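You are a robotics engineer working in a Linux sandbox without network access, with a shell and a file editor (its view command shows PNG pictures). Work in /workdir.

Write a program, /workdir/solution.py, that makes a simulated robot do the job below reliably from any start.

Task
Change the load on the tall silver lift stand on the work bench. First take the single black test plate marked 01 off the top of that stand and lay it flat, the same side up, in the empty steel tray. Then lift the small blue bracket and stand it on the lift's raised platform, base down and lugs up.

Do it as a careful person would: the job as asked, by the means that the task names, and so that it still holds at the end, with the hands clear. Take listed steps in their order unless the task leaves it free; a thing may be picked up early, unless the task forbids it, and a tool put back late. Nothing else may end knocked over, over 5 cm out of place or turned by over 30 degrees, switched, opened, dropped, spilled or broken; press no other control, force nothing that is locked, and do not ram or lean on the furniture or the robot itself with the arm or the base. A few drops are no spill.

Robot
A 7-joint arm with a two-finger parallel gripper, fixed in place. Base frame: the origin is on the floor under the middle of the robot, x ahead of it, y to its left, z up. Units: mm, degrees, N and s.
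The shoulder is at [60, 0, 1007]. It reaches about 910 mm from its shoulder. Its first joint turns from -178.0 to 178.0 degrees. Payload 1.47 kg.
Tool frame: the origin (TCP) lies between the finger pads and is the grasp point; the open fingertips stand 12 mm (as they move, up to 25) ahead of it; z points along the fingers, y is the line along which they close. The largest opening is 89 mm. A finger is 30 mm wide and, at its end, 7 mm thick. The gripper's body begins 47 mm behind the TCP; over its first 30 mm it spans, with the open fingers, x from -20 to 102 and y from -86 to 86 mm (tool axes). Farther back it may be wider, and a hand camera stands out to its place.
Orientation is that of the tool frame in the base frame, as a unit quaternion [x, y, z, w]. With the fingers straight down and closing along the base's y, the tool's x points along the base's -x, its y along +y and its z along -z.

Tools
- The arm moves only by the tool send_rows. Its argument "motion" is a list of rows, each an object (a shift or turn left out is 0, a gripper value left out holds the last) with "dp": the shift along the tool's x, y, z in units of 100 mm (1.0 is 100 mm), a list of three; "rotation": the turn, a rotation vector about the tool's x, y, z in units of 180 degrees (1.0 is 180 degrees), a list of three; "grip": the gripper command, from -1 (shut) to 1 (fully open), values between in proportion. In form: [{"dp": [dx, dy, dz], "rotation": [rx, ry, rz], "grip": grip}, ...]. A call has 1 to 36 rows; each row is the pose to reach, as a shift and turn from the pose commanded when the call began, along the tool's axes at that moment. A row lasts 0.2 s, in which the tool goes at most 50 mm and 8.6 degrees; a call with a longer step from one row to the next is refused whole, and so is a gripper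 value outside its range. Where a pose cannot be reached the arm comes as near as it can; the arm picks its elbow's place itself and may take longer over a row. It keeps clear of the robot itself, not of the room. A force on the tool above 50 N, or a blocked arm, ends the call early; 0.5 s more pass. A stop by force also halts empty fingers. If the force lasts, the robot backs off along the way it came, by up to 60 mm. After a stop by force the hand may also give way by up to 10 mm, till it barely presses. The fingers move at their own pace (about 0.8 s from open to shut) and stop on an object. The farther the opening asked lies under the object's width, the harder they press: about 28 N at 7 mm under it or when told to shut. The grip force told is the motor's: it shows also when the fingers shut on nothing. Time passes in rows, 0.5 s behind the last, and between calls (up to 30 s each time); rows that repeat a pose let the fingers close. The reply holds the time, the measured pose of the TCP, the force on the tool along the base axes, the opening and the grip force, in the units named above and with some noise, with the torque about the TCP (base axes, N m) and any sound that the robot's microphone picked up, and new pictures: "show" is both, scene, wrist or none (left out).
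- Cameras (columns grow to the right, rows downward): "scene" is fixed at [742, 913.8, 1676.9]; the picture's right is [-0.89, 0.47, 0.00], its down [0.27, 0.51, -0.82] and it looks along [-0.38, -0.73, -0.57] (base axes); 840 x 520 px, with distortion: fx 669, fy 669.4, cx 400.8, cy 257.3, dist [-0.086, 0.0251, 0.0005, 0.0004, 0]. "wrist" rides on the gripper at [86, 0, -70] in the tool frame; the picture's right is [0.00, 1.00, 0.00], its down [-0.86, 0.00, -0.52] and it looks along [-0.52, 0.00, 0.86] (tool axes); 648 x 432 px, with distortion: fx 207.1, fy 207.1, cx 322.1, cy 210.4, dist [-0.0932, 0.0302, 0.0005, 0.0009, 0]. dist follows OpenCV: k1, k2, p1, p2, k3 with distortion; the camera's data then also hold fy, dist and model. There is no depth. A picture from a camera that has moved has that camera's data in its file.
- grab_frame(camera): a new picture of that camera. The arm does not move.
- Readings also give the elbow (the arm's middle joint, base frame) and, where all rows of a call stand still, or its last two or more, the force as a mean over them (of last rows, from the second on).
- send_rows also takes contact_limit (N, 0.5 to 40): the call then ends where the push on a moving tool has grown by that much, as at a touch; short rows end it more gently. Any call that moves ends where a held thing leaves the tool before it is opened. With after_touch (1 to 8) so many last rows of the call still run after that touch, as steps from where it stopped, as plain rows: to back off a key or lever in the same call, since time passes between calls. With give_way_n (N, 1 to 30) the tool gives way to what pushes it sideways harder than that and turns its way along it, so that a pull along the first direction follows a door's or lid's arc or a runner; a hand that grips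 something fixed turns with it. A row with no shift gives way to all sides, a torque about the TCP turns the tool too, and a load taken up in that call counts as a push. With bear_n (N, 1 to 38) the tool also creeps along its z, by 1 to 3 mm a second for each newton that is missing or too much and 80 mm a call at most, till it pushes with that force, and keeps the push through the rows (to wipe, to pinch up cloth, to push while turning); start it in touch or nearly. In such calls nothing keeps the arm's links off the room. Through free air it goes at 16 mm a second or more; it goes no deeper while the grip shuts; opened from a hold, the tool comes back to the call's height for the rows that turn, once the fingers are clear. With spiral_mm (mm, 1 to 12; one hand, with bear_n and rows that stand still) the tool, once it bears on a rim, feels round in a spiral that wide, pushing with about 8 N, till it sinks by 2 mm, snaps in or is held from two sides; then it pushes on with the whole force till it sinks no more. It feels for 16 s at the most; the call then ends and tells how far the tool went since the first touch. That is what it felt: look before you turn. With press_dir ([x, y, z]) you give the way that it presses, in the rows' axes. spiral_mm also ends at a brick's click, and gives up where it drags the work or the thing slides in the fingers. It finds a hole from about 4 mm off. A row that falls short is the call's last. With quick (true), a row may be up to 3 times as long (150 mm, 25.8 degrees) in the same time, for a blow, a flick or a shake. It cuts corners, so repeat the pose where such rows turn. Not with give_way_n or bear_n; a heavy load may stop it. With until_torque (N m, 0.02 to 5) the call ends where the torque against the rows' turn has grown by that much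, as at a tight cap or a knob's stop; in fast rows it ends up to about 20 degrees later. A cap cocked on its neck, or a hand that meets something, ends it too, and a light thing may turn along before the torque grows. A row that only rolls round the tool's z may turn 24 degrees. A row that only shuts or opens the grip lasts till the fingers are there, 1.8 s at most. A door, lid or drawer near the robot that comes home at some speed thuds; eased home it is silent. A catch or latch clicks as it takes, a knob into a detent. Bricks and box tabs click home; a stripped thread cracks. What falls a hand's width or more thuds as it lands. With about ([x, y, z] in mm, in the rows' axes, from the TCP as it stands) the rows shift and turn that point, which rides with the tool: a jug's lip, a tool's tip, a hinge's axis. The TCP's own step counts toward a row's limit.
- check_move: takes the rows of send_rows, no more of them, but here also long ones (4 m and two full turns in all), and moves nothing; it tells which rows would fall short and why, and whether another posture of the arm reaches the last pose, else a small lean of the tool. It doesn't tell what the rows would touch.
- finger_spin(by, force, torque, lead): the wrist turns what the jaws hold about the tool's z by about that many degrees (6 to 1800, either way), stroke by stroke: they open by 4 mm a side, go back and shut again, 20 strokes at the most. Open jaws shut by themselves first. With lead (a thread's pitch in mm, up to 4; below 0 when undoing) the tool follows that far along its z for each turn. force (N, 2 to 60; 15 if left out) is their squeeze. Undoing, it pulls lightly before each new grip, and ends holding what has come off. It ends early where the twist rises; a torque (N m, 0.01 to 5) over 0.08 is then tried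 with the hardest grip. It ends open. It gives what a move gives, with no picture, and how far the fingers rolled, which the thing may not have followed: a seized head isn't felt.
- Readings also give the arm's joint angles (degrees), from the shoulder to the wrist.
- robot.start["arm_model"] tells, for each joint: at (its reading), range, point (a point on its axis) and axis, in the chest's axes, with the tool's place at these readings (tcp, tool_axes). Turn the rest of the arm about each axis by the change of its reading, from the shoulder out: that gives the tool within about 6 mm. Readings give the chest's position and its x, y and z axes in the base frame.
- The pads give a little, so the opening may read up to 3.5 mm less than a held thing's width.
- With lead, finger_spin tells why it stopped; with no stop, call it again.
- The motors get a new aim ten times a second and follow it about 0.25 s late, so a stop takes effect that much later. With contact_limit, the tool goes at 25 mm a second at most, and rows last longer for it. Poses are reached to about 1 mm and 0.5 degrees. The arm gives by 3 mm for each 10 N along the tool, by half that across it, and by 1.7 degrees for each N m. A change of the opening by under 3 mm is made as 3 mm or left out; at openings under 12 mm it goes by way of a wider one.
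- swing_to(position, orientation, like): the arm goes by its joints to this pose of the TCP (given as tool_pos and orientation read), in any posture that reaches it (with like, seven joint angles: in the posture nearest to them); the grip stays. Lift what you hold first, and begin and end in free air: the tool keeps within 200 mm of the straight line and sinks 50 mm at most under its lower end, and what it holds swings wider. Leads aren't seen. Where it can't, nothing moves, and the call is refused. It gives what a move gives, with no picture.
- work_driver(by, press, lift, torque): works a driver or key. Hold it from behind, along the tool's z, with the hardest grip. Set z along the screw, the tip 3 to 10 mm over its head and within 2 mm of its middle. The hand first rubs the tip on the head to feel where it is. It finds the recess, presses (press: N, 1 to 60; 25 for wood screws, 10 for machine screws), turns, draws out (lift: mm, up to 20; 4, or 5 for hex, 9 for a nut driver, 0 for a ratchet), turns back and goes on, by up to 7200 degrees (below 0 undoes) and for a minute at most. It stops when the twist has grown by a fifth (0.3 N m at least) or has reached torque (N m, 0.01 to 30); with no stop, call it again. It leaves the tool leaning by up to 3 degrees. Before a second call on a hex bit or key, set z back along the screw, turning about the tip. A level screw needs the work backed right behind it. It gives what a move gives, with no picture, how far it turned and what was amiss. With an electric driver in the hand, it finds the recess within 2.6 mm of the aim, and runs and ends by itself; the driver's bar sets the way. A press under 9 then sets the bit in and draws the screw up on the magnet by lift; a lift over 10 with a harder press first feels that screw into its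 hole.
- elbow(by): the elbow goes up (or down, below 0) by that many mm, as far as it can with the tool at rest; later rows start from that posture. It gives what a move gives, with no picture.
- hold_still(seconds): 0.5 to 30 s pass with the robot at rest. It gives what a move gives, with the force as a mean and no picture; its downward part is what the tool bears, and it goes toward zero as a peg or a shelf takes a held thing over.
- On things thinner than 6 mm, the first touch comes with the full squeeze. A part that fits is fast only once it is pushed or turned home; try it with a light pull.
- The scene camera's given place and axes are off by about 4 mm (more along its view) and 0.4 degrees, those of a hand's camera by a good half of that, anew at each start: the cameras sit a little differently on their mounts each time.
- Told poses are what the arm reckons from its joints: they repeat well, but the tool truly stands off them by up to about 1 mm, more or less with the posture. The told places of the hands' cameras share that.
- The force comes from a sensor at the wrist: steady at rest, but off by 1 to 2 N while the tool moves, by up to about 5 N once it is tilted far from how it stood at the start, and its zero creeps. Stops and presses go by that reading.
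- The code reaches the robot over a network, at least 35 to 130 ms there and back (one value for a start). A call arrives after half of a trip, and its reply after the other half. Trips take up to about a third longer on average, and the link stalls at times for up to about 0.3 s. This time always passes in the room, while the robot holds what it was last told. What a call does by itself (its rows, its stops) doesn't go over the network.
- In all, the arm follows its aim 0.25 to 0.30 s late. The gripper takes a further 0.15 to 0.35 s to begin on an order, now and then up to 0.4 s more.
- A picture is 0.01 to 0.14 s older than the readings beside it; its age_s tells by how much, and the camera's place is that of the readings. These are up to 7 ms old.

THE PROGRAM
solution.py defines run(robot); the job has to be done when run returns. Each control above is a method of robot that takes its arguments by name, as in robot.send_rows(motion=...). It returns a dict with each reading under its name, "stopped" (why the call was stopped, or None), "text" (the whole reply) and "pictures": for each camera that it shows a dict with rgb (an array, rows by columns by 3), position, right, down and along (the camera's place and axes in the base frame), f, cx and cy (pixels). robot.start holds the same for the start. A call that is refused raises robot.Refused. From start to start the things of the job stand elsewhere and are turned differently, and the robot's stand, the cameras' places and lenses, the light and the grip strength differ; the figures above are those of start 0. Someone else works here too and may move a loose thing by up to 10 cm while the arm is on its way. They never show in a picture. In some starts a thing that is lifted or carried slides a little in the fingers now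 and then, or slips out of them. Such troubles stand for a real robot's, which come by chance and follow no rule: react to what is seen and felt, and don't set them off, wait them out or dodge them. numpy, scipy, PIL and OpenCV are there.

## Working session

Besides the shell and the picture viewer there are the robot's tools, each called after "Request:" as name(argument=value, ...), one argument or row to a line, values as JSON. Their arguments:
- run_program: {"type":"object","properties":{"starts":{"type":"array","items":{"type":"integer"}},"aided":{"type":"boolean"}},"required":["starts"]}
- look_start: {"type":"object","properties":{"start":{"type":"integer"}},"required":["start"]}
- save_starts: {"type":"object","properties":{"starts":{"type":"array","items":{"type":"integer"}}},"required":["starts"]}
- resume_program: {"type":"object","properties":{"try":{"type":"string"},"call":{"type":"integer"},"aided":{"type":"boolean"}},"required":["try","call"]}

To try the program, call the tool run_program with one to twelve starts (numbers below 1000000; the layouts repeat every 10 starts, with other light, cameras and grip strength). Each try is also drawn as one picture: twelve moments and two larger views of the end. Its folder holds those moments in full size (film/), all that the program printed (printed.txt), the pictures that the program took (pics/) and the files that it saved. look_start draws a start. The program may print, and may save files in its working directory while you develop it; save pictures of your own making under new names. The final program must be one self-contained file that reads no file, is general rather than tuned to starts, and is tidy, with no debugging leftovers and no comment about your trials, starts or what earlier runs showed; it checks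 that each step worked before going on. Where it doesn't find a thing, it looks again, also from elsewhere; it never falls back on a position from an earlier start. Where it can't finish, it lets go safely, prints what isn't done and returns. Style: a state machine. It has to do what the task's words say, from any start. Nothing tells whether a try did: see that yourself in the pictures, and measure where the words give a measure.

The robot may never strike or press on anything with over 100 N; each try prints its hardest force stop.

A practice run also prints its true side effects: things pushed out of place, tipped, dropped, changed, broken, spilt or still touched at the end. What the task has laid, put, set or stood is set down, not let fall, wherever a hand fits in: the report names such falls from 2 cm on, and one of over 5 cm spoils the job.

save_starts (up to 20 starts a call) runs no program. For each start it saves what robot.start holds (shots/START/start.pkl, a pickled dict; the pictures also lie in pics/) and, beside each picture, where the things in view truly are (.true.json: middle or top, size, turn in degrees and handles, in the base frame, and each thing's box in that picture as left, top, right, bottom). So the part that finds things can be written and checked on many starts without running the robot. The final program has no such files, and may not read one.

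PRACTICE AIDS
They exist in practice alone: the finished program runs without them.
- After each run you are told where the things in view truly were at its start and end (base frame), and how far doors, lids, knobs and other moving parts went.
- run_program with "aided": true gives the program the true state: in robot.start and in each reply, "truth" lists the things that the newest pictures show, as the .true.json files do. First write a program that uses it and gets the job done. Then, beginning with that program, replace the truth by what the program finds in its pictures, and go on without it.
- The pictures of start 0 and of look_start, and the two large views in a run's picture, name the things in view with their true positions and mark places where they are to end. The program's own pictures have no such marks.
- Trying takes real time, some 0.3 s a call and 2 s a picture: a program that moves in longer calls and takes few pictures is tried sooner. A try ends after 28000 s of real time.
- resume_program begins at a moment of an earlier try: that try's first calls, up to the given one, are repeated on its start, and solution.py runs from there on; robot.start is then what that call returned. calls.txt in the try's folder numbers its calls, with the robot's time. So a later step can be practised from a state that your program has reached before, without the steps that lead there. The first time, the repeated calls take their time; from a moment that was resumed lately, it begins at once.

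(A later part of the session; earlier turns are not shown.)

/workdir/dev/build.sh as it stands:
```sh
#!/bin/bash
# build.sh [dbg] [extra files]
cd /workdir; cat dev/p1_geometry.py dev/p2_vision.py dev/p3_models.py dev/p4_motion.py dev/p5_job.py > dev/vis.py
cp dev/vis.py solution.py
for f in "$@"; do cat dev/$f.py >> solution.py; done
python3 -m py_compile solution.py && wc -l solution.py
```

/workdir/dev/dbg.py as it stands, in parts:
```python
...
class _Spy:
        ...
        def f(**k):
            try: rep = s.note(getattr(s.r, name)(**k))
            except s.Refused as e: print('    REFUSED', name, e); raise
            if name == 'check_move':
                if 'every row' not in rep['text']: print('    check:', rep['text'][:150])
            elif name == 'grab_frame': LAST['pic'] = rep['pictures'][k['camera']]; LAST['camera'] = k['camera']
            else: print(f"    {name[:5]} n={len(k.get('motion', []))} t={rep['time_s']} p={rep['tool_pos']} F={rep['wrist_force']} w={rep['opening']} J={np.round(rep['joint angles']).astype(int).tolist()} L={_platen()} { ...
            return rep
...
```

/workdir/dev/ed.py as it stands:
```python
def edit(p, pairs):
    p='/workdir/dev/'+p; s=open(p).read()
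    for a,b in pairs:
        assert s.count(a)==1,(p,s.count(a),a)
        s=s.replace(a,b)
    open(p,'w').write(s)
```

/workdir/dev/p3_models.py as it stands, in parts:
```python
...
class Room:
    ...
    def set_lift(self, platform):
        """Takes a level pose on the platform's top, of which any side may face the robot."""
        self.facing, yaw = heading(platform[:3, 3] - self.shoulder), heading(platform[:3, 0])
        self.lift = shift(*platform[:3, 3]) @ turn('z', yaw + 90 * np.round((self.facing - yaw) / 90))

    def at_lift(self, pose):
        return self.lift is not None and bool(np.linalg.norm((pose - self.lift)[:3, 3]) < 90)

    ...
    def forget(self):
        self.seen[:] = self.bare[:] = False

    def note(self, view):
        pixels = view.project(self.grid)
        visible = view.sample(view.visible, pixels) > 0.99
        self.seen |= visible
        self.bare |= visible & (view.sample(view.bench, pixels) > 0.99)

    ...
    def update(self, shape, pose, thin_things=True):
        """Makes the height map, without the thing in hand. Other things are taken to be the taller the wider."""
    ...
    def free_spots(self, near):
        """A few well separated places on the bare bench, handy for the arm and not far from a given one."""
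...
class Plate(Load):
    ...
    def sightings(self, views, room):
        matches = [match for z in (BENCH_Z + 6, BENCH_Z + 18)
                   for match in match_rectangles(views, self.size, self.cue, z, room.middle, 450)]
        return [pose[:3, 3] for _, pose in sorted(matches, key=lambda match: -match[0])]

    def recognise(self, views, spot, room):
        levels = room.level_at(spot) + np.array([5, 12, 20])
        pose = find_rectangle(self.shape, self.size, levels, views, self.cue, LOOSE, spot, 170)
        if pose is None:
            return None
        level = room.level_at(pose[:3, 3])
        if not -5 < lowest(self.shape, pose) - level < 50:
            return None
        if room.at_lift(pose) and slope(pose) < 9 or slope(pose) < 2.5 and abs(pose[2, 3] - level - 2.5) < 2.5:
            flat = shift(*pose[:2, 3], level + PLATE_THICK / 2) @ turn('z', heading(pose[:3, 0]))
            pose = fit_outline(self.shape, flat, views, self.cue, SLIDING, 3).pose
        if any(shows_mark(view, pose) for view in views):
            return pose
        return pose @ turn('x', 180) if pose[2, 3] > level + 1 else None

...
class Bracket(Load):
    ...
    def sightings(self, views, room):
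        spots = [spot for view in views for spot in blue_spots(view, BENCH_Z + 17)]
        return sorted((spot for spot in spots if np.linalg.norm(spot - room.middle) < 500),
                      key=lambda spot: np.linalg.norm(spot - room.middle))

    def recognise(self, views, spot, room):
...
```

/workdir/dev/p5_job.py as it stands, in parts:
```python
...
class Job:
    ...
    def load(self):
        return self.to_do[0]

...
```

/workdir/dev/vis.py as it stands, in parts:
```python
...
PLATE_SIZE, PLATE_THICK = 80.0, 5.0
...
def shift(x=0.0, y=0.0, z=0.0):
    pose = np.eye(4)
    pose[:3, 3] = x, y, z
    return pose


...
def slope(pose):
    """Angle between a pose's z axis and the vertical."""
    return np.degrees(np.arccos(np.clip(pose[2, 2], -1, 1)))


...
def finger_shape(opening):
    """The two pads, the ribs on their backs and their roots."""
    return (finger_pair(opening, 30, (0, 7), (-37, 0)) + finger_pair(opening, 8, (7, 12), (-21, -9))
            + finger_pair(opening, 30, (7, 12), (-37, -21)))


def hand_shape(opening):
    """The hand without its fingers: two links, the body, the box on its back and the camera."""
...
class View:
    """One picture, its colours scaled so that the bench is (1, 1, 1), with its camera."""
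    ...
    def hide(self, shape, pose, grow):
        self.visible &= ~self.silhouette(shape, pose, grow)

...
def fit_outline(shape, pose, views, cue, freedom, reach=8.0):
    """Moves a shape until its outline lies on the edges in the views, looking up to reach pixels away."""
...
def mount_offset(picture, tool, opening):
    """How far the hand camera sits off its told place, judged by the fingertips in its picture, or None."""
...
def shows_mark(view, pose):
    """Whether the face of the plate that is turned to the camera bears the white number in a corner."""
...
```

```bash
cd /workdir/dev && python3 - <<'E'
from ed import edit
edit('p3_models.py',[("""        if room.at_lift(pose) and slope(pose) < 9 or slope(pose) < 2.5 and abs(pose[2, 3] - level - 2.5) < 2.5:
""","""        gap = abs(pose[2, 3] - level - PLATE_THICK / 2)
        if (slope(pose) < 2.5 and gap < 2.5) or (slope(pose) < 9 and room.at_lift(pose)):
""")])
E
./build.sh && cat > t_fuzz.py <<'E'
import sys, traceback, warnings; sys.path.insert(0,'/workdir/dev')
from util import *; import vis as V
warnings.simplefilter('error')
rng = np.random.default_rng(int(sys.argv[1]))
files = glob.glob('/workdir/runs/01[3478]*/v_*.pkl')
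st = pickle.load(open('/workdir/shots/0/start.pkl','rb'))
class R: start = st
job = V.Job(R); room = job.room
seen = {}
def attempt(name, f):
    try: f()
    except Exception as e:
        key = (name, type(e).__name__, traceback.extract_tb(e.__traceback__)[-1].lineno)
        if key not in seen: print(key, str(e)[:200]); traceback.print_exc(limit=-3)
        seen[key] = seen.get(key, 0) + 1
t0 = time.time(); n = 0
while time.time() - t0 < 240:
    n += 1
    views = []
    for _ in range(rng.integers(1, 3)):
        d = pickle.load(open(files[rng.integers(len(files))], 'rb'))
        mode = rng.integers(8); p = dict(d['pic'])
        if mode == 0: p['rgb'] = np.zeros_like(p['rgb'])
        if mode == 1: p['rgb'] = rng.integers(0, 256, p['rgb'].shape).astype(np.uint8)
        if mode == 2: p['rgb'] = p['rgb'][..., ::-1].copy()
        v = V.View(p); v.hide(V.finger_shape(d['opening']) + V.hand_shape(d['opening'])[:3], d['tool'], 3); views.append(v)
    if d['lift'] is None or d['tray'] is None: continue
    room.set_lift(d['lift']); room.tray = d['tray']
    spot = views[0].origin + rng.normal(size=3) * rng.choice([5, 30, 100, 400])
    pose = V.shift(*spot); pose[:3, :3] = Rotation.random(random_state=rng).as_matrix()
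    for shape, cue in ((V.PLATE_SHAPE, 'colour'), (V.BRACKET_SHAPE, 'warmth'), (V.TRAY_SHAPE, 'yellow')):
        attempt('fit', lambda: V.fit_outline(shape, pose, views, cue, V.LOOSE, 12))
    attempt('mark', lambda: V.shows_mark(views[0], pose))
    attempt('mount', lambda: V.mount_offset(p, d['tool'], d['opening']))
    attempt('note', lambda: room.note(views[0]))
    flat = np.r_[spot[:2], 905]
    attempt('plate', lambda: job.plate.recognise(views, flat, room))
    attempt('bracket', lambda: job.bracket.recognise(views, flat, room))
    attempt('bsight', lambda: job.bracket.sightings(views, room))
    attempt('update', lambda: room.update(V.PLATE_SHAPE, pose))
    attempt('spots', lambda: room.free_spots(flat))
    if n % 5 == 0: room.forget(); attempt('update0', lambda: room.update(V.PLATE_SHAPE, pose)); attempt('spots0', lambda: room.free_spots(flat))
print(n, seen)
E
(python3 t_fuzz.py 1 > /tmp/f1.txt 2>&1 &) ; python3 t_fuzz.py 2 > /tmp/f2.txt 2>&1; sleep 5; cat /tmp/f1.txt /tmp/f2.txt | cut -c1-220
```

```text
1559 solution.py
Exception ignored in: <_io.FileIO name='/workdir/shots/0/start.pkl' mode='rb' closefd=True>
Traceback (most recent call last):
  File "/workdir/dev/t_fuzz.py", line 6, in <module>
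    st = pickle.load(open('/workdir/shots/0/start.pkl','rb'))
ResourceWarning: unclosed file <_io.BufferedReader name='/workdir/shots/0/start.pkl'>
Exception ignored in: <_io.FileIO name='/workdir/runs/017_start30/v_047.pkl' mode='rb' closefd=True>
Traceback (most recent call last):
  File "/workdir/dev/t_fuzz.py", line 21, in <module>
    d = pickle.load(open(files[rng.integers(len(files))], 'rb'))
ResourceWarning: unclosed file <_io.BufferedReader name='/workdir/runs/017_start30/v_047.pkl'>
Exception ignored in: <_io.FileIO name='/workdir/runs/013_start12/v_011.pkl' mode='rb' closefd=True>
Traceback (most recent call last):
  File "/workdir/dev/t_fuzz.py", line 21, in <module>
    d = pickle.load(open(files[rng.integers(len(files))], 'rb'))
ResourceWarning: unclosed file <_io.BufferedReader name='/workdir/runs/013_start12/v_011.pkl'>
Exception ignored in: <_io.FileIO name='/workdir/runs/018_start48/v_007.pkl' mode='rb' closefd=True>
Traceback (most recent call last):
  File "/workdir/dev/t_fuzz.py", line 21, in <module>
    d = pickle.load(open(files[rng.integers(len(files))], 'rb'))
ResourceWarning: unclosed file <_io.BufferedReader name='/workdir/runs/018_start48/v_007.pkl'>
Exception ignored in: <_io.FileIO name='/workdir/runs/018_start42/v_013.pkl' mode='rb' closefd=True>
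Traceback (most recent call last):
  File "/workdir/dev/t_fuzz.py", line 21, in <module>
    d = pickle.load(open(files[rng.integers(len(files))], 'rb'))
ResourceWarning: unclosed file <_io.BufferedReader name='/workdir/runs/018_start42/v_013.pkl'>
Exception ignored in: <_io.FileIO name='/workdir/runs/017_start33/v_008.pkl' mode='rb' closefd=True>
Traceback (most recent call last):
  File "/workdir/dev/t_fuzz.py", line 21, in <module>
    d = pickle.load(open(files[rng.integers(len(files))], 'rb'))
ResourceWarning: unclosed file <_io.BufferedReader name='/workdir/runs/017_start33/v_008.pkl'>
Exception ignored in: <_io.FileIO name='/workdir/runs/017_start35/v_018.pkl' mode='rb' closefd=True>
Traceback (most recent call last):
  File "/workdir/dev/t_fuzz.py", line 21, in <module>
    d = pickle.load(open(files[rng.integers(len(files))], 'rb'))
ResourceWarning: unclosed file <_io.BufferedReader name='/workdir/runs/017_start35/v_018.pkl'>
Exception ignored in: <_io.FileIO name='/workdir/runs/017_start30/v_112.pkl' mode='rb' closefd=True>
Traceback (most recent call last):
  File "/workdir/dev/t_fuzz.py", line 21, in <module>
    d = pickle.load(open(files[rng.integers(len(files))], 'rb'))
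ResourceWarning: unclosed file <_io.BufferedReader name='/workdir/runs/017_start30/v_112.pkl'>
Exception ignored in: <_io.FileIO name='/workdir/runs/014_start25/v_016.pkl' mode='rb' closefd=True>
Traceback (most recent call last):
  File "/workdir/dev/t_fuzz.py", line 21, in <module>
    d = pickle.load(open(files[rng.integers(len(files))], 'rb'))
ResourceWarning: unclosed file <_io.BufferedReader name='/workdir/runs/014_start25/v_016.pkl'>
Exception ignored in: <_io.FileIO name='/workdir/runs/017_start33/v_031.pkl' mode='rb' closefd=True>
Traceback (most recent call last):
  File "/workdir/dev/t_fuzz.py", line 21, in <module>
    d = pickle.load(open(files[rng.integers(len(files))], 'rb'))
ResourceWarning: unclosed file <_io.BufferedReader name='/workdir/runs/017_start33/v_031.pkl'>
Exception ignored in: <_io.FileIO name='/workdir/runs/013_start13/v_002.pkl' mode='rb' closefd=True>
Traceback (most recent call last):
  File "/workdir/dev/t_fuzz.py", line 21, in <module>
    d = pickle.load(open(files[rng.integers(len(files))], 'rb'))
ResourceWarning: unclosed file <_io.BufferedReader name='/workdir/runs/013_start13/v_002.pkl'>
Exception ignored in: <_io.FileIO name='/workdir/runs/017_start34/v_006.pkl' mode='rb' closefd=True>
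Traceback (most recent call last):
  File "/workdir/dev/t_fuzz.py", line 21, in <module>
    d = pickle.load(open(files[rng.integers(len(files))], 'rb'))
ResourceWarning: unclosed file <_io.BufferedReader name='/workdir/runs/017_start34/v_006.pkl'>
Exception ignored in: <_io.FileIO name='/workdir/runs/017_start31/v_023.pkl' mode='rb' closefd=True>
Traceback (most recent call last):
  File "/workdir/dev/t_fuzz.py", line 21, in <module>
    d = pickle.load(open(files[rng.integers(len(files))], 'rb'))
ResourceWarning: unclosed file <_io.BufferedReader name='/workdir/runs/017_start31/v_023.pkl'>
Exception ignored in: <_io.FileIO name='/workdir/runs/018_start46/v_009.pkl' mode='rb' closefd=True>
Traceback (most recent call last):
  File "/workdir/dev/t_fuzz.py", line 21, in <module>
    d = pickle.load(open(files[rng.integers(len(files))], 'rb'))
ResourceWarning: unclosed file <_io.BufferedReader name='/workdir/runs/018_start46/v_009.pkl'>
Exception ignored in: <_io.FileIO name='/workdir/runs/013_start17/v_010.pkl' mode='rb' closefd=True>
Traceback (most recent call last):
  File "/workdir/dev/t_fuzz.py", line 21, in <module>
    d = pickle.load(open(files[rng.integers(len(files))], 'rb'))
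ResourceWarning: unclosed file <_io.BufferedReader name='/workdir/runs/013_start17/v_010.pkl'>
Exception ignored in: <_io.FileIO name='/workdir/runs/013_start13/v_014.pkl' mode='rb' closefd=True>
Traceback (most recent call last):
  File "/workdir/dev/t_fuzz.py", line 21, in <module>
    d = pickle.load(open(files[rng.integers(len(files))], 'rb'))
ResourceWarning: unclosed file <_io.BufferedReader name='/workdir/runs/013_start13/v_014.pkl'>
Exception ignored in: <_io.FileIO name='/workdir/runs/017_start33/v_015.pkl' mode='rb' closefd=True>
Traceback (most recent call last):
  File "/workdir/dev/t_fuzz.py", line 21, in <module>
    d = pickle.load(open(files[rng.integers(len(files))], 'rb'))
ResourceWarning: unclosed file <_io.BufferedReader name='/workdir/runs/017_start33/v_015.pkl'>
Exception ignored in: <_io.FileIO name='/workdir/runs/013_start12/v_010.pkl' mode='rb' closefd=True>
Traceback (most recent call last):
  File "/workdir/dev/t_fuzz.py", line 21, in <module>
    d = pickle.load(open(files[rng.integers(len(files))], 'rb'))
ResourceWarning: unclosed file <_io.BufferedReader name='/workdir/runs/013_start12/v_010.pkl'>
Exception ignored in: <_io.FileIO name='/workdir/runs/013_start12/v_005.pkl' mode='rb' closefd=True>
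Traceback (most recent call last):
  File "/workdir/dev/t_fuzz.py", line 21, in <module>
    d = pickle.load(open(files[rng.integers(len(files))], 'rb'))
ResourceWarning: unclosed file <_io.BufferedReader name='/workdir/runs/013_start12/v_005.pkl'>
Exception ignored in: <_io.FileIO name='/workdir/runs/014_start24/v_009.pkl' mode='rb' closefd=True>
Traceback (most recent call last):
  File "/workdir/dev/t_fuzz.py", line 21, in <module>
    d = pickle.load(open(files[rng.integers(len(files))], 'rb'))
ResourceWarning: unclosed file <_io.BufferedReader name='/workdir/runs/014_start24/v_009.pkl'>
Exception ignored in: <_io.FileIO name='/workdir/runs/018_start47/v_012.pkl' mode='rb' closefd=True>
Traceback (most recent call last):
  File "/workdir/dev/t_fuzz.py", line 21, in <module>
    d = pickle.load(open(files[rng.integers(len(files))], 'rb'))
ResourceWarning: unclosed file <_io.BufferedReader name='/workdir/runs/018_start47/v_012.pkl'>
Exception ignored in: <_io.FileIO name='/workdir/runs/018_start47/v_022.pkl' mode='rb' closefd=True>
Traceback (most recent call last):
  File "/workdir/dev/t_fuzz.py", line 21, in <module>
    d = pickle.load(open(files[rng.integers(len(files))], 'rb'))
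ResourceWarning: unclosed file <_io.BufferedReader name='/workdir/runs/018_start47/v_022.pkl'>
Exception ignored in: <_io.FileIO name='/workdir/runs/017_start34/v_018.pkl' mode='rb' closefd=True>
Traceback (most recent call last):
  File "/workdir/dev/t_fuzz.py", line 21, in <module>
    d = pickle.load(open(files[rng.integers(len(files))], 'rb'))
ResourceWarning: unclosed file <_io.BufferedReader name='/workdir/runs/017_start34/v_018.pkl'>
Exception ignored in: <_io.FileIO name='/workdir/runs/017_start33/v_026.pkl' mode='rb' closefd=True>
Traceback (most recent call last):
  File "/workdir/dev/t_fuzz.py", line 21, in <module>
    d = pickle.load(open(files[rng.integers(len(files))], 'rb'))
ResourceWarning: unclosed file <_io.BufferedReader name='/workdir/runs/017_start33/v_026.pkl'>
Exception ignored in: <_io.FileIO name='/workdir/runs/018_start46/v_005.pkl' mode='rb' closefd=True>
Traceback (most recent call last):
  File "/workdir/dev/t_fuzz.py", line 21, in <module>
    d = pickle.load(open(files[rng.integers(len(files))], 'rb'))
ResourceWarning: unclosed file <_io.BufferedReader name='/workdir/runs/018_start46/v_005.pkl'>
Exception ignored in: <_io.FileIO name='/workdir/runs/018_start46/v_004.pkl' mode='rb' closefd=True>
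Traceback (most recent call last):
  File "/workdir/dev/t_fuzz.py", line 21, in <module>
    d = pickle.load(open(files[rng.integers(len(files))], 'rb'))
ResourceWarning: unclosed file <_io.BufferedReader name='/workdir/runs/018_start46/v_004.pkl'>
Exception ignored in: <_io.FileIO name='/workdir/runs/018_start47/v_013.pkl' mode='rb' closefd=True>
Traceback (most recent call last):
  File "/workdir/dev/t_fuzz.py", line 21, in <module>
    d = pickle.load(open(files[rng.integers(len(files))], 'rb'))
ResourceWarning: unclosed file <_io.BufferedReader name='/workdir/runs/018_start47/v_013.pkl'>
Exception ignored in: <_io.FileIO name='/workdir/runs/017_start32/v_028.pkl' mode='rb' closefd=True>
Traceback (most recent call last):
  File "/workdir/dev/t_fuzz.py", line 21, in <module>
    d = pickle.load(open(files[rng.integers(len(files))], 'rb'))
ResourceWarning: unclosed file <_io.BufferedReader name='/workdir/runs/017_start32/v_028.pkl'>
Exception ignored in: <_io.FileIO name='/workdir/runs/014_start21/v_018.pkl' mode='rb' closefd=True>
Traceback (most recent call last):
  File "/workdir/dev/t_fuzz.py", line 21, in <module>
    d = pickle.load(open(files[rng.integers(len(files))], 'rb'))
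ResourceWarning: unclosed file <_io.BufferedReader name='/workdir/runs/014_start21/v_018.pkl'>
Exception ignored in: <_io.FileIO name='/workdir/runs/014_start27/v_014.pkl' mode='rb' closefd=True>
Traceback (most recent call last):
  File "/workdir/dev/t_fuzz.py", line 21, in <module>
    d = pickle.load(open(files[rng.integers(len(files))], 'rb'))
ResourceWarning: unclosed file <_io.BufferedReader name='/workdir/runs/014_start27/v_014.pkl'>
Exception ignored in: <_io.FileIO name='/workdir/runs/017_start30/v_065.pkl' mode='rb' closefd=True>
Traceback (most recent call last):
  File "/workdir/dev/t_fuzz.py", line 21, in <module>
    d = pickle.load(open(files[rng.integers(len(files))], 'rb'))
ResourceWarning: unclosed file <_io.BufferedReader name='/workdir/runs/017_start30/v_065.pkl'>
Exception ignored in: <_io.FileIO name='/workdir/runs/017_start35/v_004.pkl' mode='rb' closefd=True>
Traceback (most recent call last):
  File "/workdir/dev/t_fuzz.py", line 21, in <module>
    d = pickle.load(open(files[rng.integers(len(files))], 'rb'))
ResourceWarning: unclosed file <_io.BufferedReader name='/workdir/runs/017_start35/v_004.pkl'>
Exception ignored in: <_io.FileIO name='/workdir/runs/018_start49/v_017.pkl' mode='rb' closefd=True>
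Traceback (most recent call last):
  File "/workdir/dev/t_fuzz.py", line 21, in <module>
    d = pickle.load(open(files[rng.integers(len(files))], 'rb'))
ResourceWarning: unclosed file <_io.BufferedReader name='/workdir/runs/018_start49/v_017.pkl'>
Exception ignored in: <_io.FileIO name='/workdir/runs/014_start27/v_007.pkl' mode='rb' closefd=True>
Traceback (most recent call last):
  File "/workdir/dev/t_fuzz.py", line 21, in <module>
    d = pickle.load(open(files[rng.integers(len(files))], 'rb'))
ResourceWarning: unclosed file <_io.BufferedReader name='/workdir/runs/014_start27/v_007.pkl'>
Exception ignored in: <_io.FileIO name='/workdir/runs/013_start13/v_021.pkl' mode='rb' closefd=True>
Traceback (most recent call last):
  File "/workdir/dev/t_fuzz.py", line 21, in <module>
    d = pickle.load(open(files[rng.integers(len(files))], 'rb'))
ResourceWarning: unclosed file <_io.BufferedReader name='/workdir/runs/013_start13/v_021.pkl'>
Exception ignored in: <_io.FileIO name='/workdir/runs/017_start30/v_044.pkl' mode='rb' closefd=True>
Traceback (most recent call last):
  File "/workdir/dev/t_fuzz.py", line 21, in <module>
    d = pickle.load(open(files[rng.integers(len(files))], 'rb'))
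ResourceWarning: unclosed file <_io.BufferedReader name='/workdir/runs/017_start30/v_044.pkl'>
Exception ignored in: <_io.FileIO name='/workdir/runs/017_start34/v_010.pkl' mode='rb' closefd=True>
Traceback (most recent call last):
  File "/workdir/dev/t_fuzz.py", line 21, in <module>
    d = pickle.load(open(files[rng.integers(len(files))], 'rb'))
ResourceWarning: unclosed file <_io.BufferedReader name='/workdir/runs/017_start34/v_010.pkl'>
Exception ignored in: <_io.FileIO name='/workdir/runs/014_start25/v_010.pkl' mode='rb' closefd=True>
Traceback (most recent call last):
  File "/workdir/dev/t_fuzz.py", line 21, in <module>
    d = pickle.load(open(files[rng.integers(len(files))], 'rb'))
ResourceWarning: unclosed file <_io.BufferedReader name='/workdir/runs/014_start25/v_010.pkl'>
Exception ignored in: <_io.FileIO name='/workdir/runs/014_start25/v_017.pkl' mode='rb' closefd=True>
Traceback (most recent call last):
  File "/workdir/dev/t_fuzz.py", line 21, in <module>
    d = pickle.load(open(files[rng.integers(len(files))], 'rb'))
ResourceWarning: unclosed file <_io.BufferedReader name='/workdir/runs/014_start25/v_017.pkl'>
Exception ignored in: <_io.FileIO name='/workdir/runs/017_start30/v_044.pkl' mode='rb' closefd=True>
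Traceback (most recent call last):
  File "/workdir/dev/t_fuzz.py", line 21, in <module>
    d = pickle.load(open(files[rng.integers(len(files))], 'rb'))
ResourceWarning: unclosed file <_io.BufferedReader name='/workdir/runs/017_start30/v_044.pkl'>
Exception ignored in: <_io.FileIO name='/workdir/runs/017_start35/v_019.pkl' mode='rb' closefd=True>
Traceback (most recent call last):
  File "/workdir/dev/t_fuzz.py", line 21, in <module>
    d = pickle.load(open(files[rng.integers(len(files))], 'rb'))
ResourceWarning: unclosed file <_io.BufferedReader name='/workdir/runs/017_start35/v_019.pkl'>
Exception ignored in: <_io.FileIO name='/workdir/runs/018_start49/v_004.pkl' mode='rb' closefd=True>
Traceback (most recent call last):
  File "/workdir/dev/t_fuzz.py", line 21, in <module>
    d = pickle.load(open(files[rng.integers(len(files))], 'rb'))
ResourceWarning: unclosed file <_io.BufferedReader name='/workdir/runs/018_start49/v_004.pkl'>
Exception ignored in: <_io.FileIO name='/workdir/runs/017_start30/v_044.pkl' mode='rb' closefd=True>
Traceback (most recent call last):
  File "/workdir/dev/t_fuzz.py", line 21, in <module>
    d = pickle.load(open(files[rng.integers(len(files))], 'rb'))
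ResourceWarning: unclosed file <_io.BufferedReader name='/workdir/runs/017_start30/v_044.pkl'>
< truncated lines 217-3233 >
...e>
Traceback (most recent call last):
  File "/workdir/dev/t_fuzz.py", line 21, in <module>
    d = pickle.load(open(files[rng.integers(len(files))], 'rb'))
ResourceWarning: unclosed file <_io.BufferedReader name='/workdir/runs/017_start32/v_019.pkl'>
Exception ignored in: <_io.FileIO name='/workdir/runs/018_start49/v_004.pkl' mode='rb' closefd=True>
Traceback (most recent call last):
  File "/workdir/dev/t_fuzz.py", line 21, in <module>
    d = pickle.load(open(files[rng.integers(len(files))], 'rb'))
ResourceWarning: unclosed file <_io.BufferedReader name='/workdir/runs/018_start49/v_004.pkl'>
Exception ignored in: <_io.FileIO name='/workdir/runs/017_start30/v_035.pkl' mode='rb' closefd=True>
Traceback (most recent call last):
  File "/workdir/dev/t_fuzz.py", line 21, in <module>
    d = pickle.load(open(files[rng.integers(len(files))], 'rb'))
ResourceWarning: unclosed file <_io.BufferedReader name='/workdir/runs/017_start30/v_035.pkl'>
Exception ignored in: <_io.FileIO name='/workdir/runs/017_start30/v_054.pkl' mode='rb' closefd=True>
Traceback (most recent call last):
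  File "/workdir/dev/t_fuzz.py", line 21, in <module>
    d = pickle.load(open(files[rng.integers(len(files))], 'rb'))
ResourceWarning: unclosed file <_io.BufferedReader name='/workdir/runs/017_start30/v_054.pkl'>
Exception ignored in: <_io.FileIO name='/workdir/runs/014_start25/v_016.pkl' mode='rb' closefd=True>
Traceback (most recent call last):
  File "/workdir/dev/t_fuzz.py", line 21, in <module>
    d = pickle.load(open(files[rng.integers(len(files))], 'rb'))
ResourceWarning: unclosed file <_io.BufferedReader name='/workdir/runs/014_start25/v_016.pkl'>
Exception ignored in: <_io.FileIO name='/workdir/runs/017_start30/v_057.pkl' mode='rb' closefd=True>
Traceback (most recent call last):
  File "/workdir/dev/t_fuzz.py", line 21, in <module>
    d = pickle.load(open(files[rng.integers(len(files))], 'rb'))
ResourceWarning: unclosed file <_io.BufferedReader name='/workdir/runs/017_start30/v_057.pkl'>
Exception ignored in: <_io.FileIO name='/workdir/runs/018_start40/v_015.pkl' mode='rb' closefd=True>
Traceback (most recent call last):
  File "/workdir/dev/t_fuzz.py", line 21, in <module>
    d = pickle.load(open(files[rng.integers(len(files))], 'rb'))
ResourceWarning: unclosed file <_io.BufferedReader name='/workdir/runs/018_start40/v_015.pkl'>
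Exception ignored in: <_io.FileIO name='/workdir/runs/018_start42/v_001.pkl' mode='rb' closefd=True>
Traceback (most recent call last):
  File "/workdir/dev/t_fuzz.py", line 21, in <module>
    d = pickle.load(open(files[rng.integers(len(files))], 'rb'))
ResourceWarning: unclosed file <_io.BufferedReader name='/workdir/runs/018_start42/v_001.pkl'>
Exception ignored in: <_io.FileIO name='/workdir/runs/017_start34/v_005.pkl' mode='rb' closefd=True>
Traceback (most recent call last):
  File "/workdir/dev/t_fuzz.py", line 21, in <module>
    d = pickle.load(open(files[rng.integers(len(files))], 'rb'))
ResourceWarning: unclosed file <_io.BufferedReader name='/workdir/runs/017_start34/v_005.pkl'>
Exception ignored in: <_io.FileIO name='/workdir/runs/018_start46/v_007.pkl' mode='rb' closefd=True>
Traceback (most recent call last):
  File "/workdir/dev/t_fuzz.py", line 21, in <module>
    d = pickle.load(open(files[rng.integers(len(files))], 'rb'))
ResourceWarning: unclosed file <_io.BufferedReader name='/workdir/runs/018_start46/v_007.pkl'>
Exception ignored in: <_io.FileIO name='/workdir/runs/014_start21/v_003.pkl' mode='rb' closefd=True>
Traceback (most recent call last):
  File "/workdir/dev/t_fuzz.py", line 21, in <module>
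    d = pickle.load(open(files[rng.integers(len(files))], 'rb'))
ResourceWarning: unclosed file <_io.BufferedReader name='/workdir/runs/014_start21/v_003.pkl'>
Exception ignored in: <_io.FileIO name='/workdir/runs/017_start30/v_074.pkl' mode='rb' closefd=True>
Traceback (most recent call last):
  File "/workdir/dev/t_fuzz.py", line 21, in <module>
    d = pickle.load(open(files[rng.integers(len(files))], 'rb'))
ResourceWarning: unclosed file <_io.BufferedReader name='/workdir/runs/017_start30/v_074.pkl'>
Exception ignored in: <_io.FileIO name='/workdir/runs/014_start27/v_011.pkl' mode='rb' closefd=True>
Traceback (most recent call last):
  File "/workdir/dev/t_fuzz.py", line 21, in <module>
    d = pickle.load(open(files[rng.integers(len(files))], 'rb'))
ResourceWarning: unclosed file <_io.BufferedReader name='/workdir/runs/014_start27/v_011.pkl'>
Exception ignored in: <_io.FileIO name='/workdir/runs/018_start48/v_011.pkl' mode='rb' closefd=True>
Traceback (most recent call last):
  File "/workdir/dev/t_fuzz.py", line 21, in <module>
    d = pickle.load(open(files[rng.integers(len(files))], 'rb'))
ResourceWarning: unclosed file <_io.BufferedReader name='/workdir/runs/018_start48/v_011.pkl'>
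Exception ignored in: <_io.FileIO name='/workdir/runs/018_start48/v_006.pkl' mode='rb' closefd=True>
Traceback (most recent call last):
  File "/workdir/dev/t_fuzz.py", line 21, in <module>
    d = pickle.load(open(files[rng.integers(len(files))], 'rb'))
ResourceWarning: unclosed file <_io.BufferedReader name='/workdir/runs/018_start48/v_006.pkl'>
Exception ignored in: <_io.FileIO name='/workdir/runs/018_start48/v_010.pkl' mode='rb' closefd=True>
Traceback (most recent call last):
  File "/workdir/dev/t_fuzz.py", line 21, in <module>
    d = pickle.load(open(files[rng.integers(len(files))], 'rb'))
ResourceWarning: unclosed file <_io.BufferedReader name='/workdir/runs/018_start48/v_010.pkl'>
Exception ignored in: <_io.FileIO name='/workdir/runs/014_start23/v_002.pkl' mode='rb' closefd=True>
Traceback (most recent call last):
  File "/workdir/dev/t_fuzz.py", line 21, in <module>
    d = pickle.load(open(files[rng.integers(len(files))], 'rb'))
ResourceWarning: unclosed file <_io.BufferedReader name='/workdir/runs/014_start23/v_002.pkl'>
Exception ignored in: <_io.FileIO name='/workdir/runs/014_start25/v_015.pkl' mode='rb' closefd=True>
Traceback (most recent call last):
  File "/workdir/dev/t_fuzz.py", line 21, in <module>
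    d = pickle.load(open(files[rng.integers(len(files))], 'rb'))
ResourceWarning: unclosed file <_io.BufferedReader name='/workdir/runs/014_start25/v_015.pkl'>
Exception ignored in: <_io.FileIO name='/workdir/runs/017_start33/v_021.pkl' mode='rb' closefd=True>
Traceback (most recent call last):
  File "/workdir/dev/t_fuzz.py", line 21, in <module>
    d = pickle.load(open(files[rng.integers(len(files))], 'rb'))
ResourceWarning: unclosed file <_io.BufferedReader name='/workdir/runs/017_start33/v_021.pkl'>
Exception ignored in: <_io.FileIO name='/workdir/runs/017_start30/v_101.pkl' mode='rb' closefd=True>
Traceback (most recent call last):
  File "/workdir/dev/t_fuzz.py", line 21, in <module>
    d = pickle.load(open(files[rng.integers(len(files))], 'rb'))
ResourceWarning: unclosed file <_io.BufferedReader name='/workdir/runs/017_start30/v_101.pkl'>
Exception ignored in: <_io.FileIO name='/workdir/runs/017_start30/v_063.pkl' mode='rb' closefd=True>
Traceback (most recent call last):
  File "/workdir/dev/t_fuzz.py", line 21, in <module>
    d = pickle.load(open(files[rng.integers(len(files))], 'rb'))
ResourceWarning: unclosed file <_io.BufferedReader name='/workdir/runs/017_start30/v_063.pkl'>
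Exception ignored in: <_io.FileIO name='/workdir/runs/014_start27/v_031.pkl' mode='rb' closefd=True>
Traceback (most recent call last):
  File "/workdir/dev/t_fuzz.py", line 21, in <module>
    d = pickle.load(open(files[rng.integers(len(files))], 'rb'))
ResourceWarning: unclosed file <_io.BufferedReader name='/workdir/runs/014_start27/v_031.pkl'>
Exception ignored in: <_io.FileIO name='/workdir/runs/013_start1/v_001.pkl' mode='rb' closefd=True>
Traceback (most recent call last):
  File "/workdir/dev/t_fuzz.py", line 21, in <module>
    d = pickle.load(open(files[rng.integers(len(files))], 'rb'))
ResourceWarning: unclosed file <_io.BufferedReader name='/workdir/runs/013_start1/v_001.pkl'>
Exception ignored in: <_io.FileIO name='/workdir/runs/014_start21/v_011.pkl' mode='rb' closefd=True>
Traceback (most recent call last):
  File "/workdir/dev/t_fuzz.py", line 21, in <module>
    d = pickle.load(open(files[rng.integers(len(files))], 'rb'))
ResourceWarning: unclosed file <_io.BufferedReader name='/workdir/runs/014_start21/v_011.pkl'>
Exception ignored in: <_io.FileIO name='/workdir/runs/013_start12/v_011.pkl' mode='rb' closefd=True>
Traceback (most recent call last):
  File "/workdir/dev/t_fuzz.py", line 21, in <module>
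    d = pickle.load(open(files[rng.integers(len(files))], 'rb'))
ResourceWarning: unclosed file <_io.BufferedReader name='/workdir/runs/013_start12/v_011.pkl'>
Exception ignored in: <_io.FileIO name='/workdir/runs/017_start30/v_008.pkl' mode='rb' closefd=True>
Traceback (most recent call last):
  File "/workdir/dev/t_fuzz.py", line 21, in <module>
    d = pickle.load(open(files[rng.integers(len(files))], 'rb'))
ResourceWarning: unclosed file <_io.BufferedReader name='/workdir/runs/017_start30/v_008.pkl'>
Exception ignored in: <_io.FileIO name='/workdir/runs/017_start30/v_011.pkl' mode='rb' closefd=True>
Traceback (most recent call last):
  File "/workdir/dev/t_fuzz.py", line 21, in <module>
    d = pickle.load(open(files[rng.integers(len(files))], 'rb'))
ResourceWarning: unclosed file <_io.BufferedReader name='/workdir/runs/017_start30/v_011.pkl'>
Exception ignored in: <_io.FileIO name='/workdir/runs/018_start42/v_005.pkl' mode='rb' closefd=True>
Traceback (most recent call last):
  File "/workdir/dev/t_fuzz.py", line 21, in <module>
    d = pickle.load(open(files[rng.integers(len(files))], 'rb'))
ResourceWarning: unclosed file <_io.BufferedReader name='/workdir/runs/018_start42/v_005.pkl'>
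Exception ignored in: <_io.FileIO name='/workdir/runs/014_start24/v_013.pkl' mode='rb' closefd=True>
Traceback (most recent call last):
  File "/workdir/dev/t_fuzz.py", line 21, in <module>
    d = pickle.load(open(files[rng.integers(len(files))], 'rb'))
ResourceWarning: unclosed file <_io.BufferedReader name='/workdir/runs/014_start24/v_013.pkl'>
Exception ignored in: <_io.FileIO name='/workdir/runs/013_start12/v_006.pkl' mode='rb' closefd=True>
Traceback (most recent call last):
  File "/workdir/dev/t_fuzz.py", line 21, in <module>
    d = pickle.load(open(files[rng.integers(len(files))], 'rb'))
ResourceWarning: unclosed file <_io.BufferedReader name='/workdir/runs/013_start12/v_006.pkl'>
Exception ignored in: <_io.FileIO name='/workdir/runs/014_start27/v_030.pkl' mode='rb' closefd=True>
Traceback (most recent call last):
  File "/workdir/dev/t_fuzz.py", line 21, in <module>
    d = pickle.load(open(files[rng.integers(len(files))], 'rb'))
ResourceWarning: unclosed file <_io.BufferedReader name='/workdir/runs/014_start27/v_030.pkl'>
Exception ignored in: <_io.FileIO name='/workdir/runs/017_start30/v_023.pkl' mode='rb' closefd=True>
Traceback (most recent call last):
  File "/workdir/dev/t_fuzz.py", line 21, in <module>
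    d = pickle.load(open(files[rng.integers(len(files))], 'rb'))
ResourceWarning: unclosed file <_io.BufferedReader name='/workdir/runs/017_start30/v_023.pkl'>
Exception ignored in: <_io.FileIO name='/workdir/runs/018_start47/v_011.pkl' mode='rb' closefd=True>
Traceback (most recent call last):
  File "/workdir/dev/t_fuzz.py", line 21, in <module>
    d = pickle.load(open(files[rng.integers(len(files))], 'rb'))
ResourceWarning: unclosed file <_io.BufferedReader name='/workdir/runs/018_start47/v_011.pkl'>
Exception ignored in: <_io.FileIO name='/workdir/runs/018_start40/v_015.pkl' mode='rb' closefd=True>
Traceback (most recent call last):
  File "/workdir/dev/t_fuzz.py", line 21, in <module>
    d = pickle.load(open(files[rng.integers(len(files))], 'rb'))
ResourceWarning: unclosed file <_io.BufferedReader name='/workdir/runs/018_start40/v_015.pkl'>
Exception ignored in: <_io.FileIO name='/workdir/runs/018_start46/v_011.pkl' mode='rb' closefd=True>
Traceback (most recent call last):
  File "/workdir/dev/t_fuzz.py", line 21, in <module>
    d = pickle.load(open(files[rng.integers(len(files))], 'rb'))
ResourceWarning: unclosed file <_io.BufferedReader name='/workdir/runs/018_start46/v_011.pkl'>
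Exception ignored in: <_io.FileIO name='/workdir/runs/017_start30/v_032.pkl' mode='rb' closefd=True>
Traceback (most recent call last):
  File "/workdir/dev/t_fuzz.py", line 21, in <module>
    d = pickle.load(open(files[rng.integers(len(files))], 'rb'))
ResourceWarning: unclosed file <_io.BufferedReader name='/workdir/runs/017_start30/v_032.pkl'>
Exception ignored in: <_io.FileIO name='/workdir/runs/017_start35/v_015.pkl' mode='rb' closefd=True>
Traceback (most recent call last):
  File "/workdir/dev/t_fuzz.py", line 21, in <module>
    d = pickle.load(open(files[rng.integers(len(files))], 'rb'))
ResourceWarning: unclosed file <_io.BufferedReader name='/workdir/runs/017_start35/v_015.pkl'>
Exception ignored in: <_io.FileIO name='/workdir/runs/017_start30/v_113.pkl' mode='rb' closefd=True>
Traceback (most recent call last):
  File "/workdir/dev/t_fuzz.py", line 21, in <module>
    d = pickle.load(open(files[rng.integers(len(files))], 'rb'))
ResourceWarning: unclosed file <_io.BufferedReader name='/workdir/runs/017_start30/v_113.pkl'>
Exception ignored in: <_io.FileIO name='/workdir/runs/014_start21/v_013.pkl' mode='rb' closefd=True>
Traceback (most recent call last):
  File "/workdir/dev/t_fuzz.py", line 21, in <module>
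    d = pickle.load(open(files[rng.integers(len(files))], 'rb'))
ResourceWarning: unclosed file <_io.BufferedReader name='/workdir/runs/014_start21/v_013.pkl'>
Exception ignored in: <_io.FileIO name='/workdir/runs/017_start32/v_020.pkl' mode='rb' closefd=True>
Traceback (most recent call last):
  File "/workdir/dev/t_fuzz.py", line 21, in <module>
    d = pickle.load(open(files[rng.integers(len(files))], 'rb'))
ResourceWarning: unclosed file <_io.BufferedReader name='/workdir/runs/017_start32/v_020.pkl'>
Exception ignored in: <_io.FileIO name='/workdir/runs/017_start31/v_001.pkl' mode='rb' closefd=True>
Traceback (most recent call last):
  File "/workdir/dev/t_fuzz.py", line 21, in <module>
    d = pickle.load(open(files[rng.integers(len(files))], 'rb'))
ResourceWarning: unclosed file <_io.BufferedReader name='/workdir/runs/017_start31/v_001.pkl'>
Exception ignored in: <_io.FileIO name='/workdir/runs/017_start30/v_002.pkl' mode='rb' closefd=True>
Traceback (most recent call last):
  File "/workdir/dev/t_fuzz.py", line 21, in <module>
    d = pickle.load(open(files[rng.integers(len(files))], 'rb'))
ResourceWarning: unclosed file <_io.BufferedReader name='/workdir/runs/017_start30/v_002.pkl'>
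Exception ignored in: <_io.FileIO name='/workdir/runs/013_start1/v_010.pkl' mode='rb' closefd=True>
Traceback (most recent call last):
  File "/workdir/dev/t_fuzz.py", line 21, in <module>
    d = pickle.load(open(files[rng.integers(len(files))], 'rb'))
ResourceWarning: unclosed file <_io.BufferedReader name='/workdir/runs/013_start1/v_010.pkl'>
223 {}
```

```bash
cd /workdir; for f in /tmp/f1.txt /tmp/f2.txt; do tail -1 $f; done; awk 'length>120' solution.py | wc -l; python3 -m pyflakes solution.py 2>&1 | head; python3 - <<'E'
import ast,re
s=open('/workdir/solution.py').read(); t=ast.parse(s)
names=set()
for n in ast.walk(t):
    if isinstance(n,(ast.FunctionDef,ast.ClassDef)): names.add(n.name)
    if isinstance(n,ast.Attribute) and isinstance(n.ctx,ast.Store): names.add(n.attr)
    if isinstance(n,ast.Name) and isinstance(n.ctx,ast.Store): names.add(n.id)
print([n for n in names if len(re.findall(r'\b'+n+r'\b',s))<2])
E
```

```text
233 {}
223 {}
0
python3.13: No module named pyflakes
['carry', 'give_up', 'review', 'survey', 'find_tray', 'check', 'inspect']
```

```bash
cd /workdir && dev/build.sh dbg x_drop
```

```text
1652 solution.py
```

Request:
run_program(
  starts=[30,36,37,38,39,41],
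  aided=true,
)

```text
start 30: the program ran to its end; ended at 381 s after 255 calls; force stops 0; side effects: blue part was dropped, not set down; plate was dropped, not set down; picture: runs/019_start30/film.png
truly, at the start (base frame, mm): black test plate middle [597.0, 514.0, 1216.0], turned -43.0 degrees; parts tray top [333.0, 363.0, 903.0], turned -64.0 degrees; small blue bracket middle [533.0, 88.0, 919.0], turned 169.0 degrees; lift platen top top [597.0, 514.0, 1213.0], turned -45.0 degrees
truly, at the end (base frame, mm): black test plate middle [329.0, 355.0, 906.0], turned -66.0 degrees; parts tray top [324.0, 361.0, 903.0], turned -67.0 degrees; small blue bracket middle [597.0, 515.0, 1232.0], turned -135.0 degrees; lift platen top top [597.0, 514.0, 1213.0], turned -45.0 degrees; lift platen middle [597.0, 514.0, 1181.0], slid to 99.7 (shut 0.0, open 100.0)
truly, parts that move: lift platen slides from 0 (shut) to 100 (open) mm: 100 at the start, 99.7 to 100 on the way, 99.7 at the end; air start button slides from 0 (shut) to 3 (open) mm: -0 at the start, -0 to -0 on the way, -0 at the end; air vent button slides from 0 (shut) to 3 (open) mm: -0 at the start, -0 to -0 on the way, -0 at the end; lift lever turns from -25 (shut) to 25 (open) degrees: 25 at the start, 25 to 25 on the way, 25 at the end

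start 36: the program ran to its end; ended at 188 s after 115 calls; force stops 0; side effects: plate was dropped, not set down; picture: runs/019_start36/film.png
truly, at the start (base frame, mm): black test plate middle [526.0, 443.0, 1216.0], turned -43.0 degrees; parts tray top [175.0, 377.0, 903.0], turned 137.0 degrees; small blue bracket middle [245.0, 234.0, 919.0], turned -140.0 degrees; lift platen top top [526.0, 443.0, 1213.0], turned -45.0 degrees
truly, at the end (base frame, mm): black test plate middle [184.0, 376.0, 906.0], turned -44.0 degrees; parts tray top [175.0, 377.0, 903.0], turned 137.0 degrees; small blue bracket middle [526.0, 442.0, 1232.0], turned 45.0 degrees; lift platen top top [526.0, 443.0, 1213.0], turned -45.0 degrees; lift platen middle [526.0, 443.0, 1181.0], slid to 99.7 (shut 0.0, open 100.0)
truly, parts that move: lift platen slides from 0 (shut) to 100 (open) mm: 100 at the start, 99.7 to 100 on the way, 99.7 at the end; air start button slides from 0 (shut) to 3 (open) mm: -0 at the start, -0 to -0 on the way, -0 at the end; air vent button slides from 0 (shut) to 3 (open) mm: -0 at the start, -0 to -0 on the way, -0 at the end; lift lever turns from -25 (shut) to 25 (open) degrees: 25 at the start, 25 to 25 on the way, 25 at the end; pusher slides from 0 (shut) to 112 (open) mm: 0 at the start, 0 to 0 on the way, 0 at the end

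start 37: the program ran to its end; ended at 349 s after 288 calls; force stops 0; side effects: blue part tipped; blue part was dropped, not set down; picture: runs/019_start37/film.png
truly, at the start (base frame, mm): black test plate middle [491.0, 478.0, 1216.0], turned -43.0 degrees; parts tray top [290.0, 266.0, 903.0], turned 53.0 degrees; small blue bracket middle [472.0, -52.0, 919.0], turned -61.0 degrees; lift platen top top [491.0, 478.0, 1213.0], turned -45.0 degrees
truly, at the end (base frame, mm): black test plate middle [289.0, 267.0, 906.0], turned -127.0 degrees; parts tray top [290.0, 266.0, 903.0], turned 53.0 degrees; small blue bracket middle [431.0, 286.0, 918.0], turned 67.0 degrees; lift platen top top [491.0, 478.0, 1213.0], turned -45.0 degrees; lift platen middle [491.0, 478.0, 1180.0], slid to 99.2 (shut 0.0, open 100.0); air start button middle [540.0, 402.0, 938.0], slid to -0.0 (shut 0.0, open 3.0); air vent button middle [568.0, 374.0, 938.0], slid to -0.0 (shut 0.0, open 3.0); spacer block middle [404.0, 564.0, 912.0], turned -57.0 degrees; steel parts tray middle [290.0, 266.0, 911.0], turned 53.0 degrees; spacer block middle [372.0, 625.0, 912.0], turned -37.0 degrees; spanner middle [515.0, 223.0, 904.0], turned -48.0 degrees
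truly, parts that move: lift platen slides from 0 (shut) to 100 (open) mm: 100 at the start, 99.2 to 100 on the way, 99.2 at the end; air start button slides from 0 (shut) to 3 (open) mm: -0 at the start, -0 to -0 on the way, -0 at the end; air vent button slides from 0 (shut) to 3 (open) mm: -0 at the start, -0 to -0 on the way, -0 at the end; lift lever turns from -25 (shut) to 25 (open) degrees: 25 at the start, 25 to 25 on the way, 25 at the end

start 38: the program ran to its end; ended at 333 s after 214 calls; force stops 0; side effects: plate was dropped, not set down; blue part was dropped, not set down; picture: runs/019_start38/film.png
truly, at the start (base frame, mm): black test plate middle [597.0, 514.0, 1216.0], turned -43.0 degrees; parts tray top [204.0, 421.0, 903.0], turned 170.0 degrees; small blue bracket middle [321.0, 270.0, 919.0], turned -34.0 degrees; lift platen top top [597.0, 514.0, 1213.0], turned -45.0 degrees
truly, at the end (base frame, mm): black test plate middle [204.0, 420.0, 906.0], turned 170.0 degrees; parts tray top [204.0, 421.0, 903.0], turned 170.0 degrees; small blue bracket middle [598.0, 515.0, 1231.0], turned 46.0 degrees; lift platen top top [597.0, 514.0, 1212.0], turned -45.0 degrees; lift platen middle [597.0, 514.0, 1180.0], slid to 98.9 (shut 0.0, open 100.0)
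truly, parts that move: lift platen slides from 0 (shut) to 100 (open) mm: 100 at the start, 98.9 to 100 on the way, 98.9 at the end; air start button slides from 0 (shut) to 3 (open) mm: -0 at the start, -0 to -0 on the way, -0 at the end; air vent button slides from 0 (shut) to 3 (open) mm: -0 at the start, -0 to -0 on the way, -0 at the end; lift lever turns from -25 (shut) to 25 (open) degrees: 25 at the start, 25 to 25 on the way, 25 at the end; pusher slides from 0 (shut) to 112 (open) mm: 0 at the start, 0 to 0 on the way, 0 at the end

start 39: the program ran to its end; ended at 305 s after 197 calls; force stops 0; side effects: none; picture: runs/019_start39/film.png
truly, at the start (base frame, mm): black test plate middle [561.0, 407.0, 1216.0], turned -43.0 degrees; parts tray top [313.0, 359.0, 903.0], turned -125.0 degrees; small blue bracket middle [354.0, 35.0, 919.0], turned -57.0 degrees; lift platen top top [561.0, 407.0, 1213.0], turned -45.0 degrees
truly, at the end (base frame, mm): black test plate middle [313.0, 359.0, 906.0], turned 55.0 degrees; parts tray top [313.0, 359.0, 903.0], turned -125.0 degrees; small blue bracket middle [553.0, 400.0, 1232.0], turned -42.0 degrees; lift platen top top [561.0, 407.0, 1213.0], turned -45.0 degrees; lift platen middle [561.0, 407.0, 1181.0], slid to 99.7 (shut 0.0, open 100.0)
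truly, parts that move: lift platen slides from 0 (shut) to 100 (open) mm: 100 at the start, 99.7 to 100 on the way, 99.7 at the end; air start button slides from 0 (shut) to 3 (open) mm: -0 at the start, -0 to -0 on the way, -0 at the end; air vent button slides from 0 (shut) to 3 (open) mm: -0 at the start, -0 to -0 on the way, -0 at the end; lift lever turns from -25 (shut) to 25 (open) degrees: 25 at the start, 25 to 25 on the way, 25 at the end; pusher slides from 0 (shut) to 112 (open) mm: 0 at the start, 0 to 0 on the way, 0 at the end; clamp jaw slides from 0 (shut) to 58 (open) mm: 0 at the start, 0 to 0 on the way, 0 at the end

start 41: the program ran to its end; ended at 209 s after 145 calls; force stops 0; side effects: none; picture: runs/019_start41/film.png
truly, at the start (base frame, mm): black test plate middle [561.0, 408.0, 1216.0], turned -43.0 degrees; parts tray top [214.0, 302.0, 903.0], turned 30.0 degrees; small blue bracket middle [332.0, 133.0, 919.0], turned 26.0 degrees; lift platen top top [561.0, 408.0, 1213.0], turned -45.0 degrees; lift platen middle [561.0, 408.0, 1181.0], slid to 100.0 (shut 0.0, open 100.0)
truly, at the end (base frame, mm): black test plate middle [215.0, 302.0, 906.0], turned 30.0 degrees; parts tray top [214.0, 302.0, 903.0], turned 30.0 degrees; small blue bracket middle [562.0, 408.0, 1232.0], turned 45.0 degrees; lift platen top top [561.0, 408.0, 1213.0], turned -45.0 degrees; lift platen middle [561.0, 408.0, 1181.0], slid to 99.9 (shut 0.0, open 100.0)
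truly, parts that move: lift platen slides from 0 (shut) to 100 (open) mm: 100 at the start, 99.9 to 100 on the way, 99.9 at the end; air start button slides from 0 (shut) to 3 (open) mm: -0 at the start, -0 to -0 on the way, -0 at the end; air vent button slides from 0 (shut) to 3 (open) mm: -0 at the start, -0 to -0 on the way, -0 at the end; lift lever turns from -25 (shut) to 25 (open) degrees: 25 at the start, 25 to 25 on the way, 25 at the end
```

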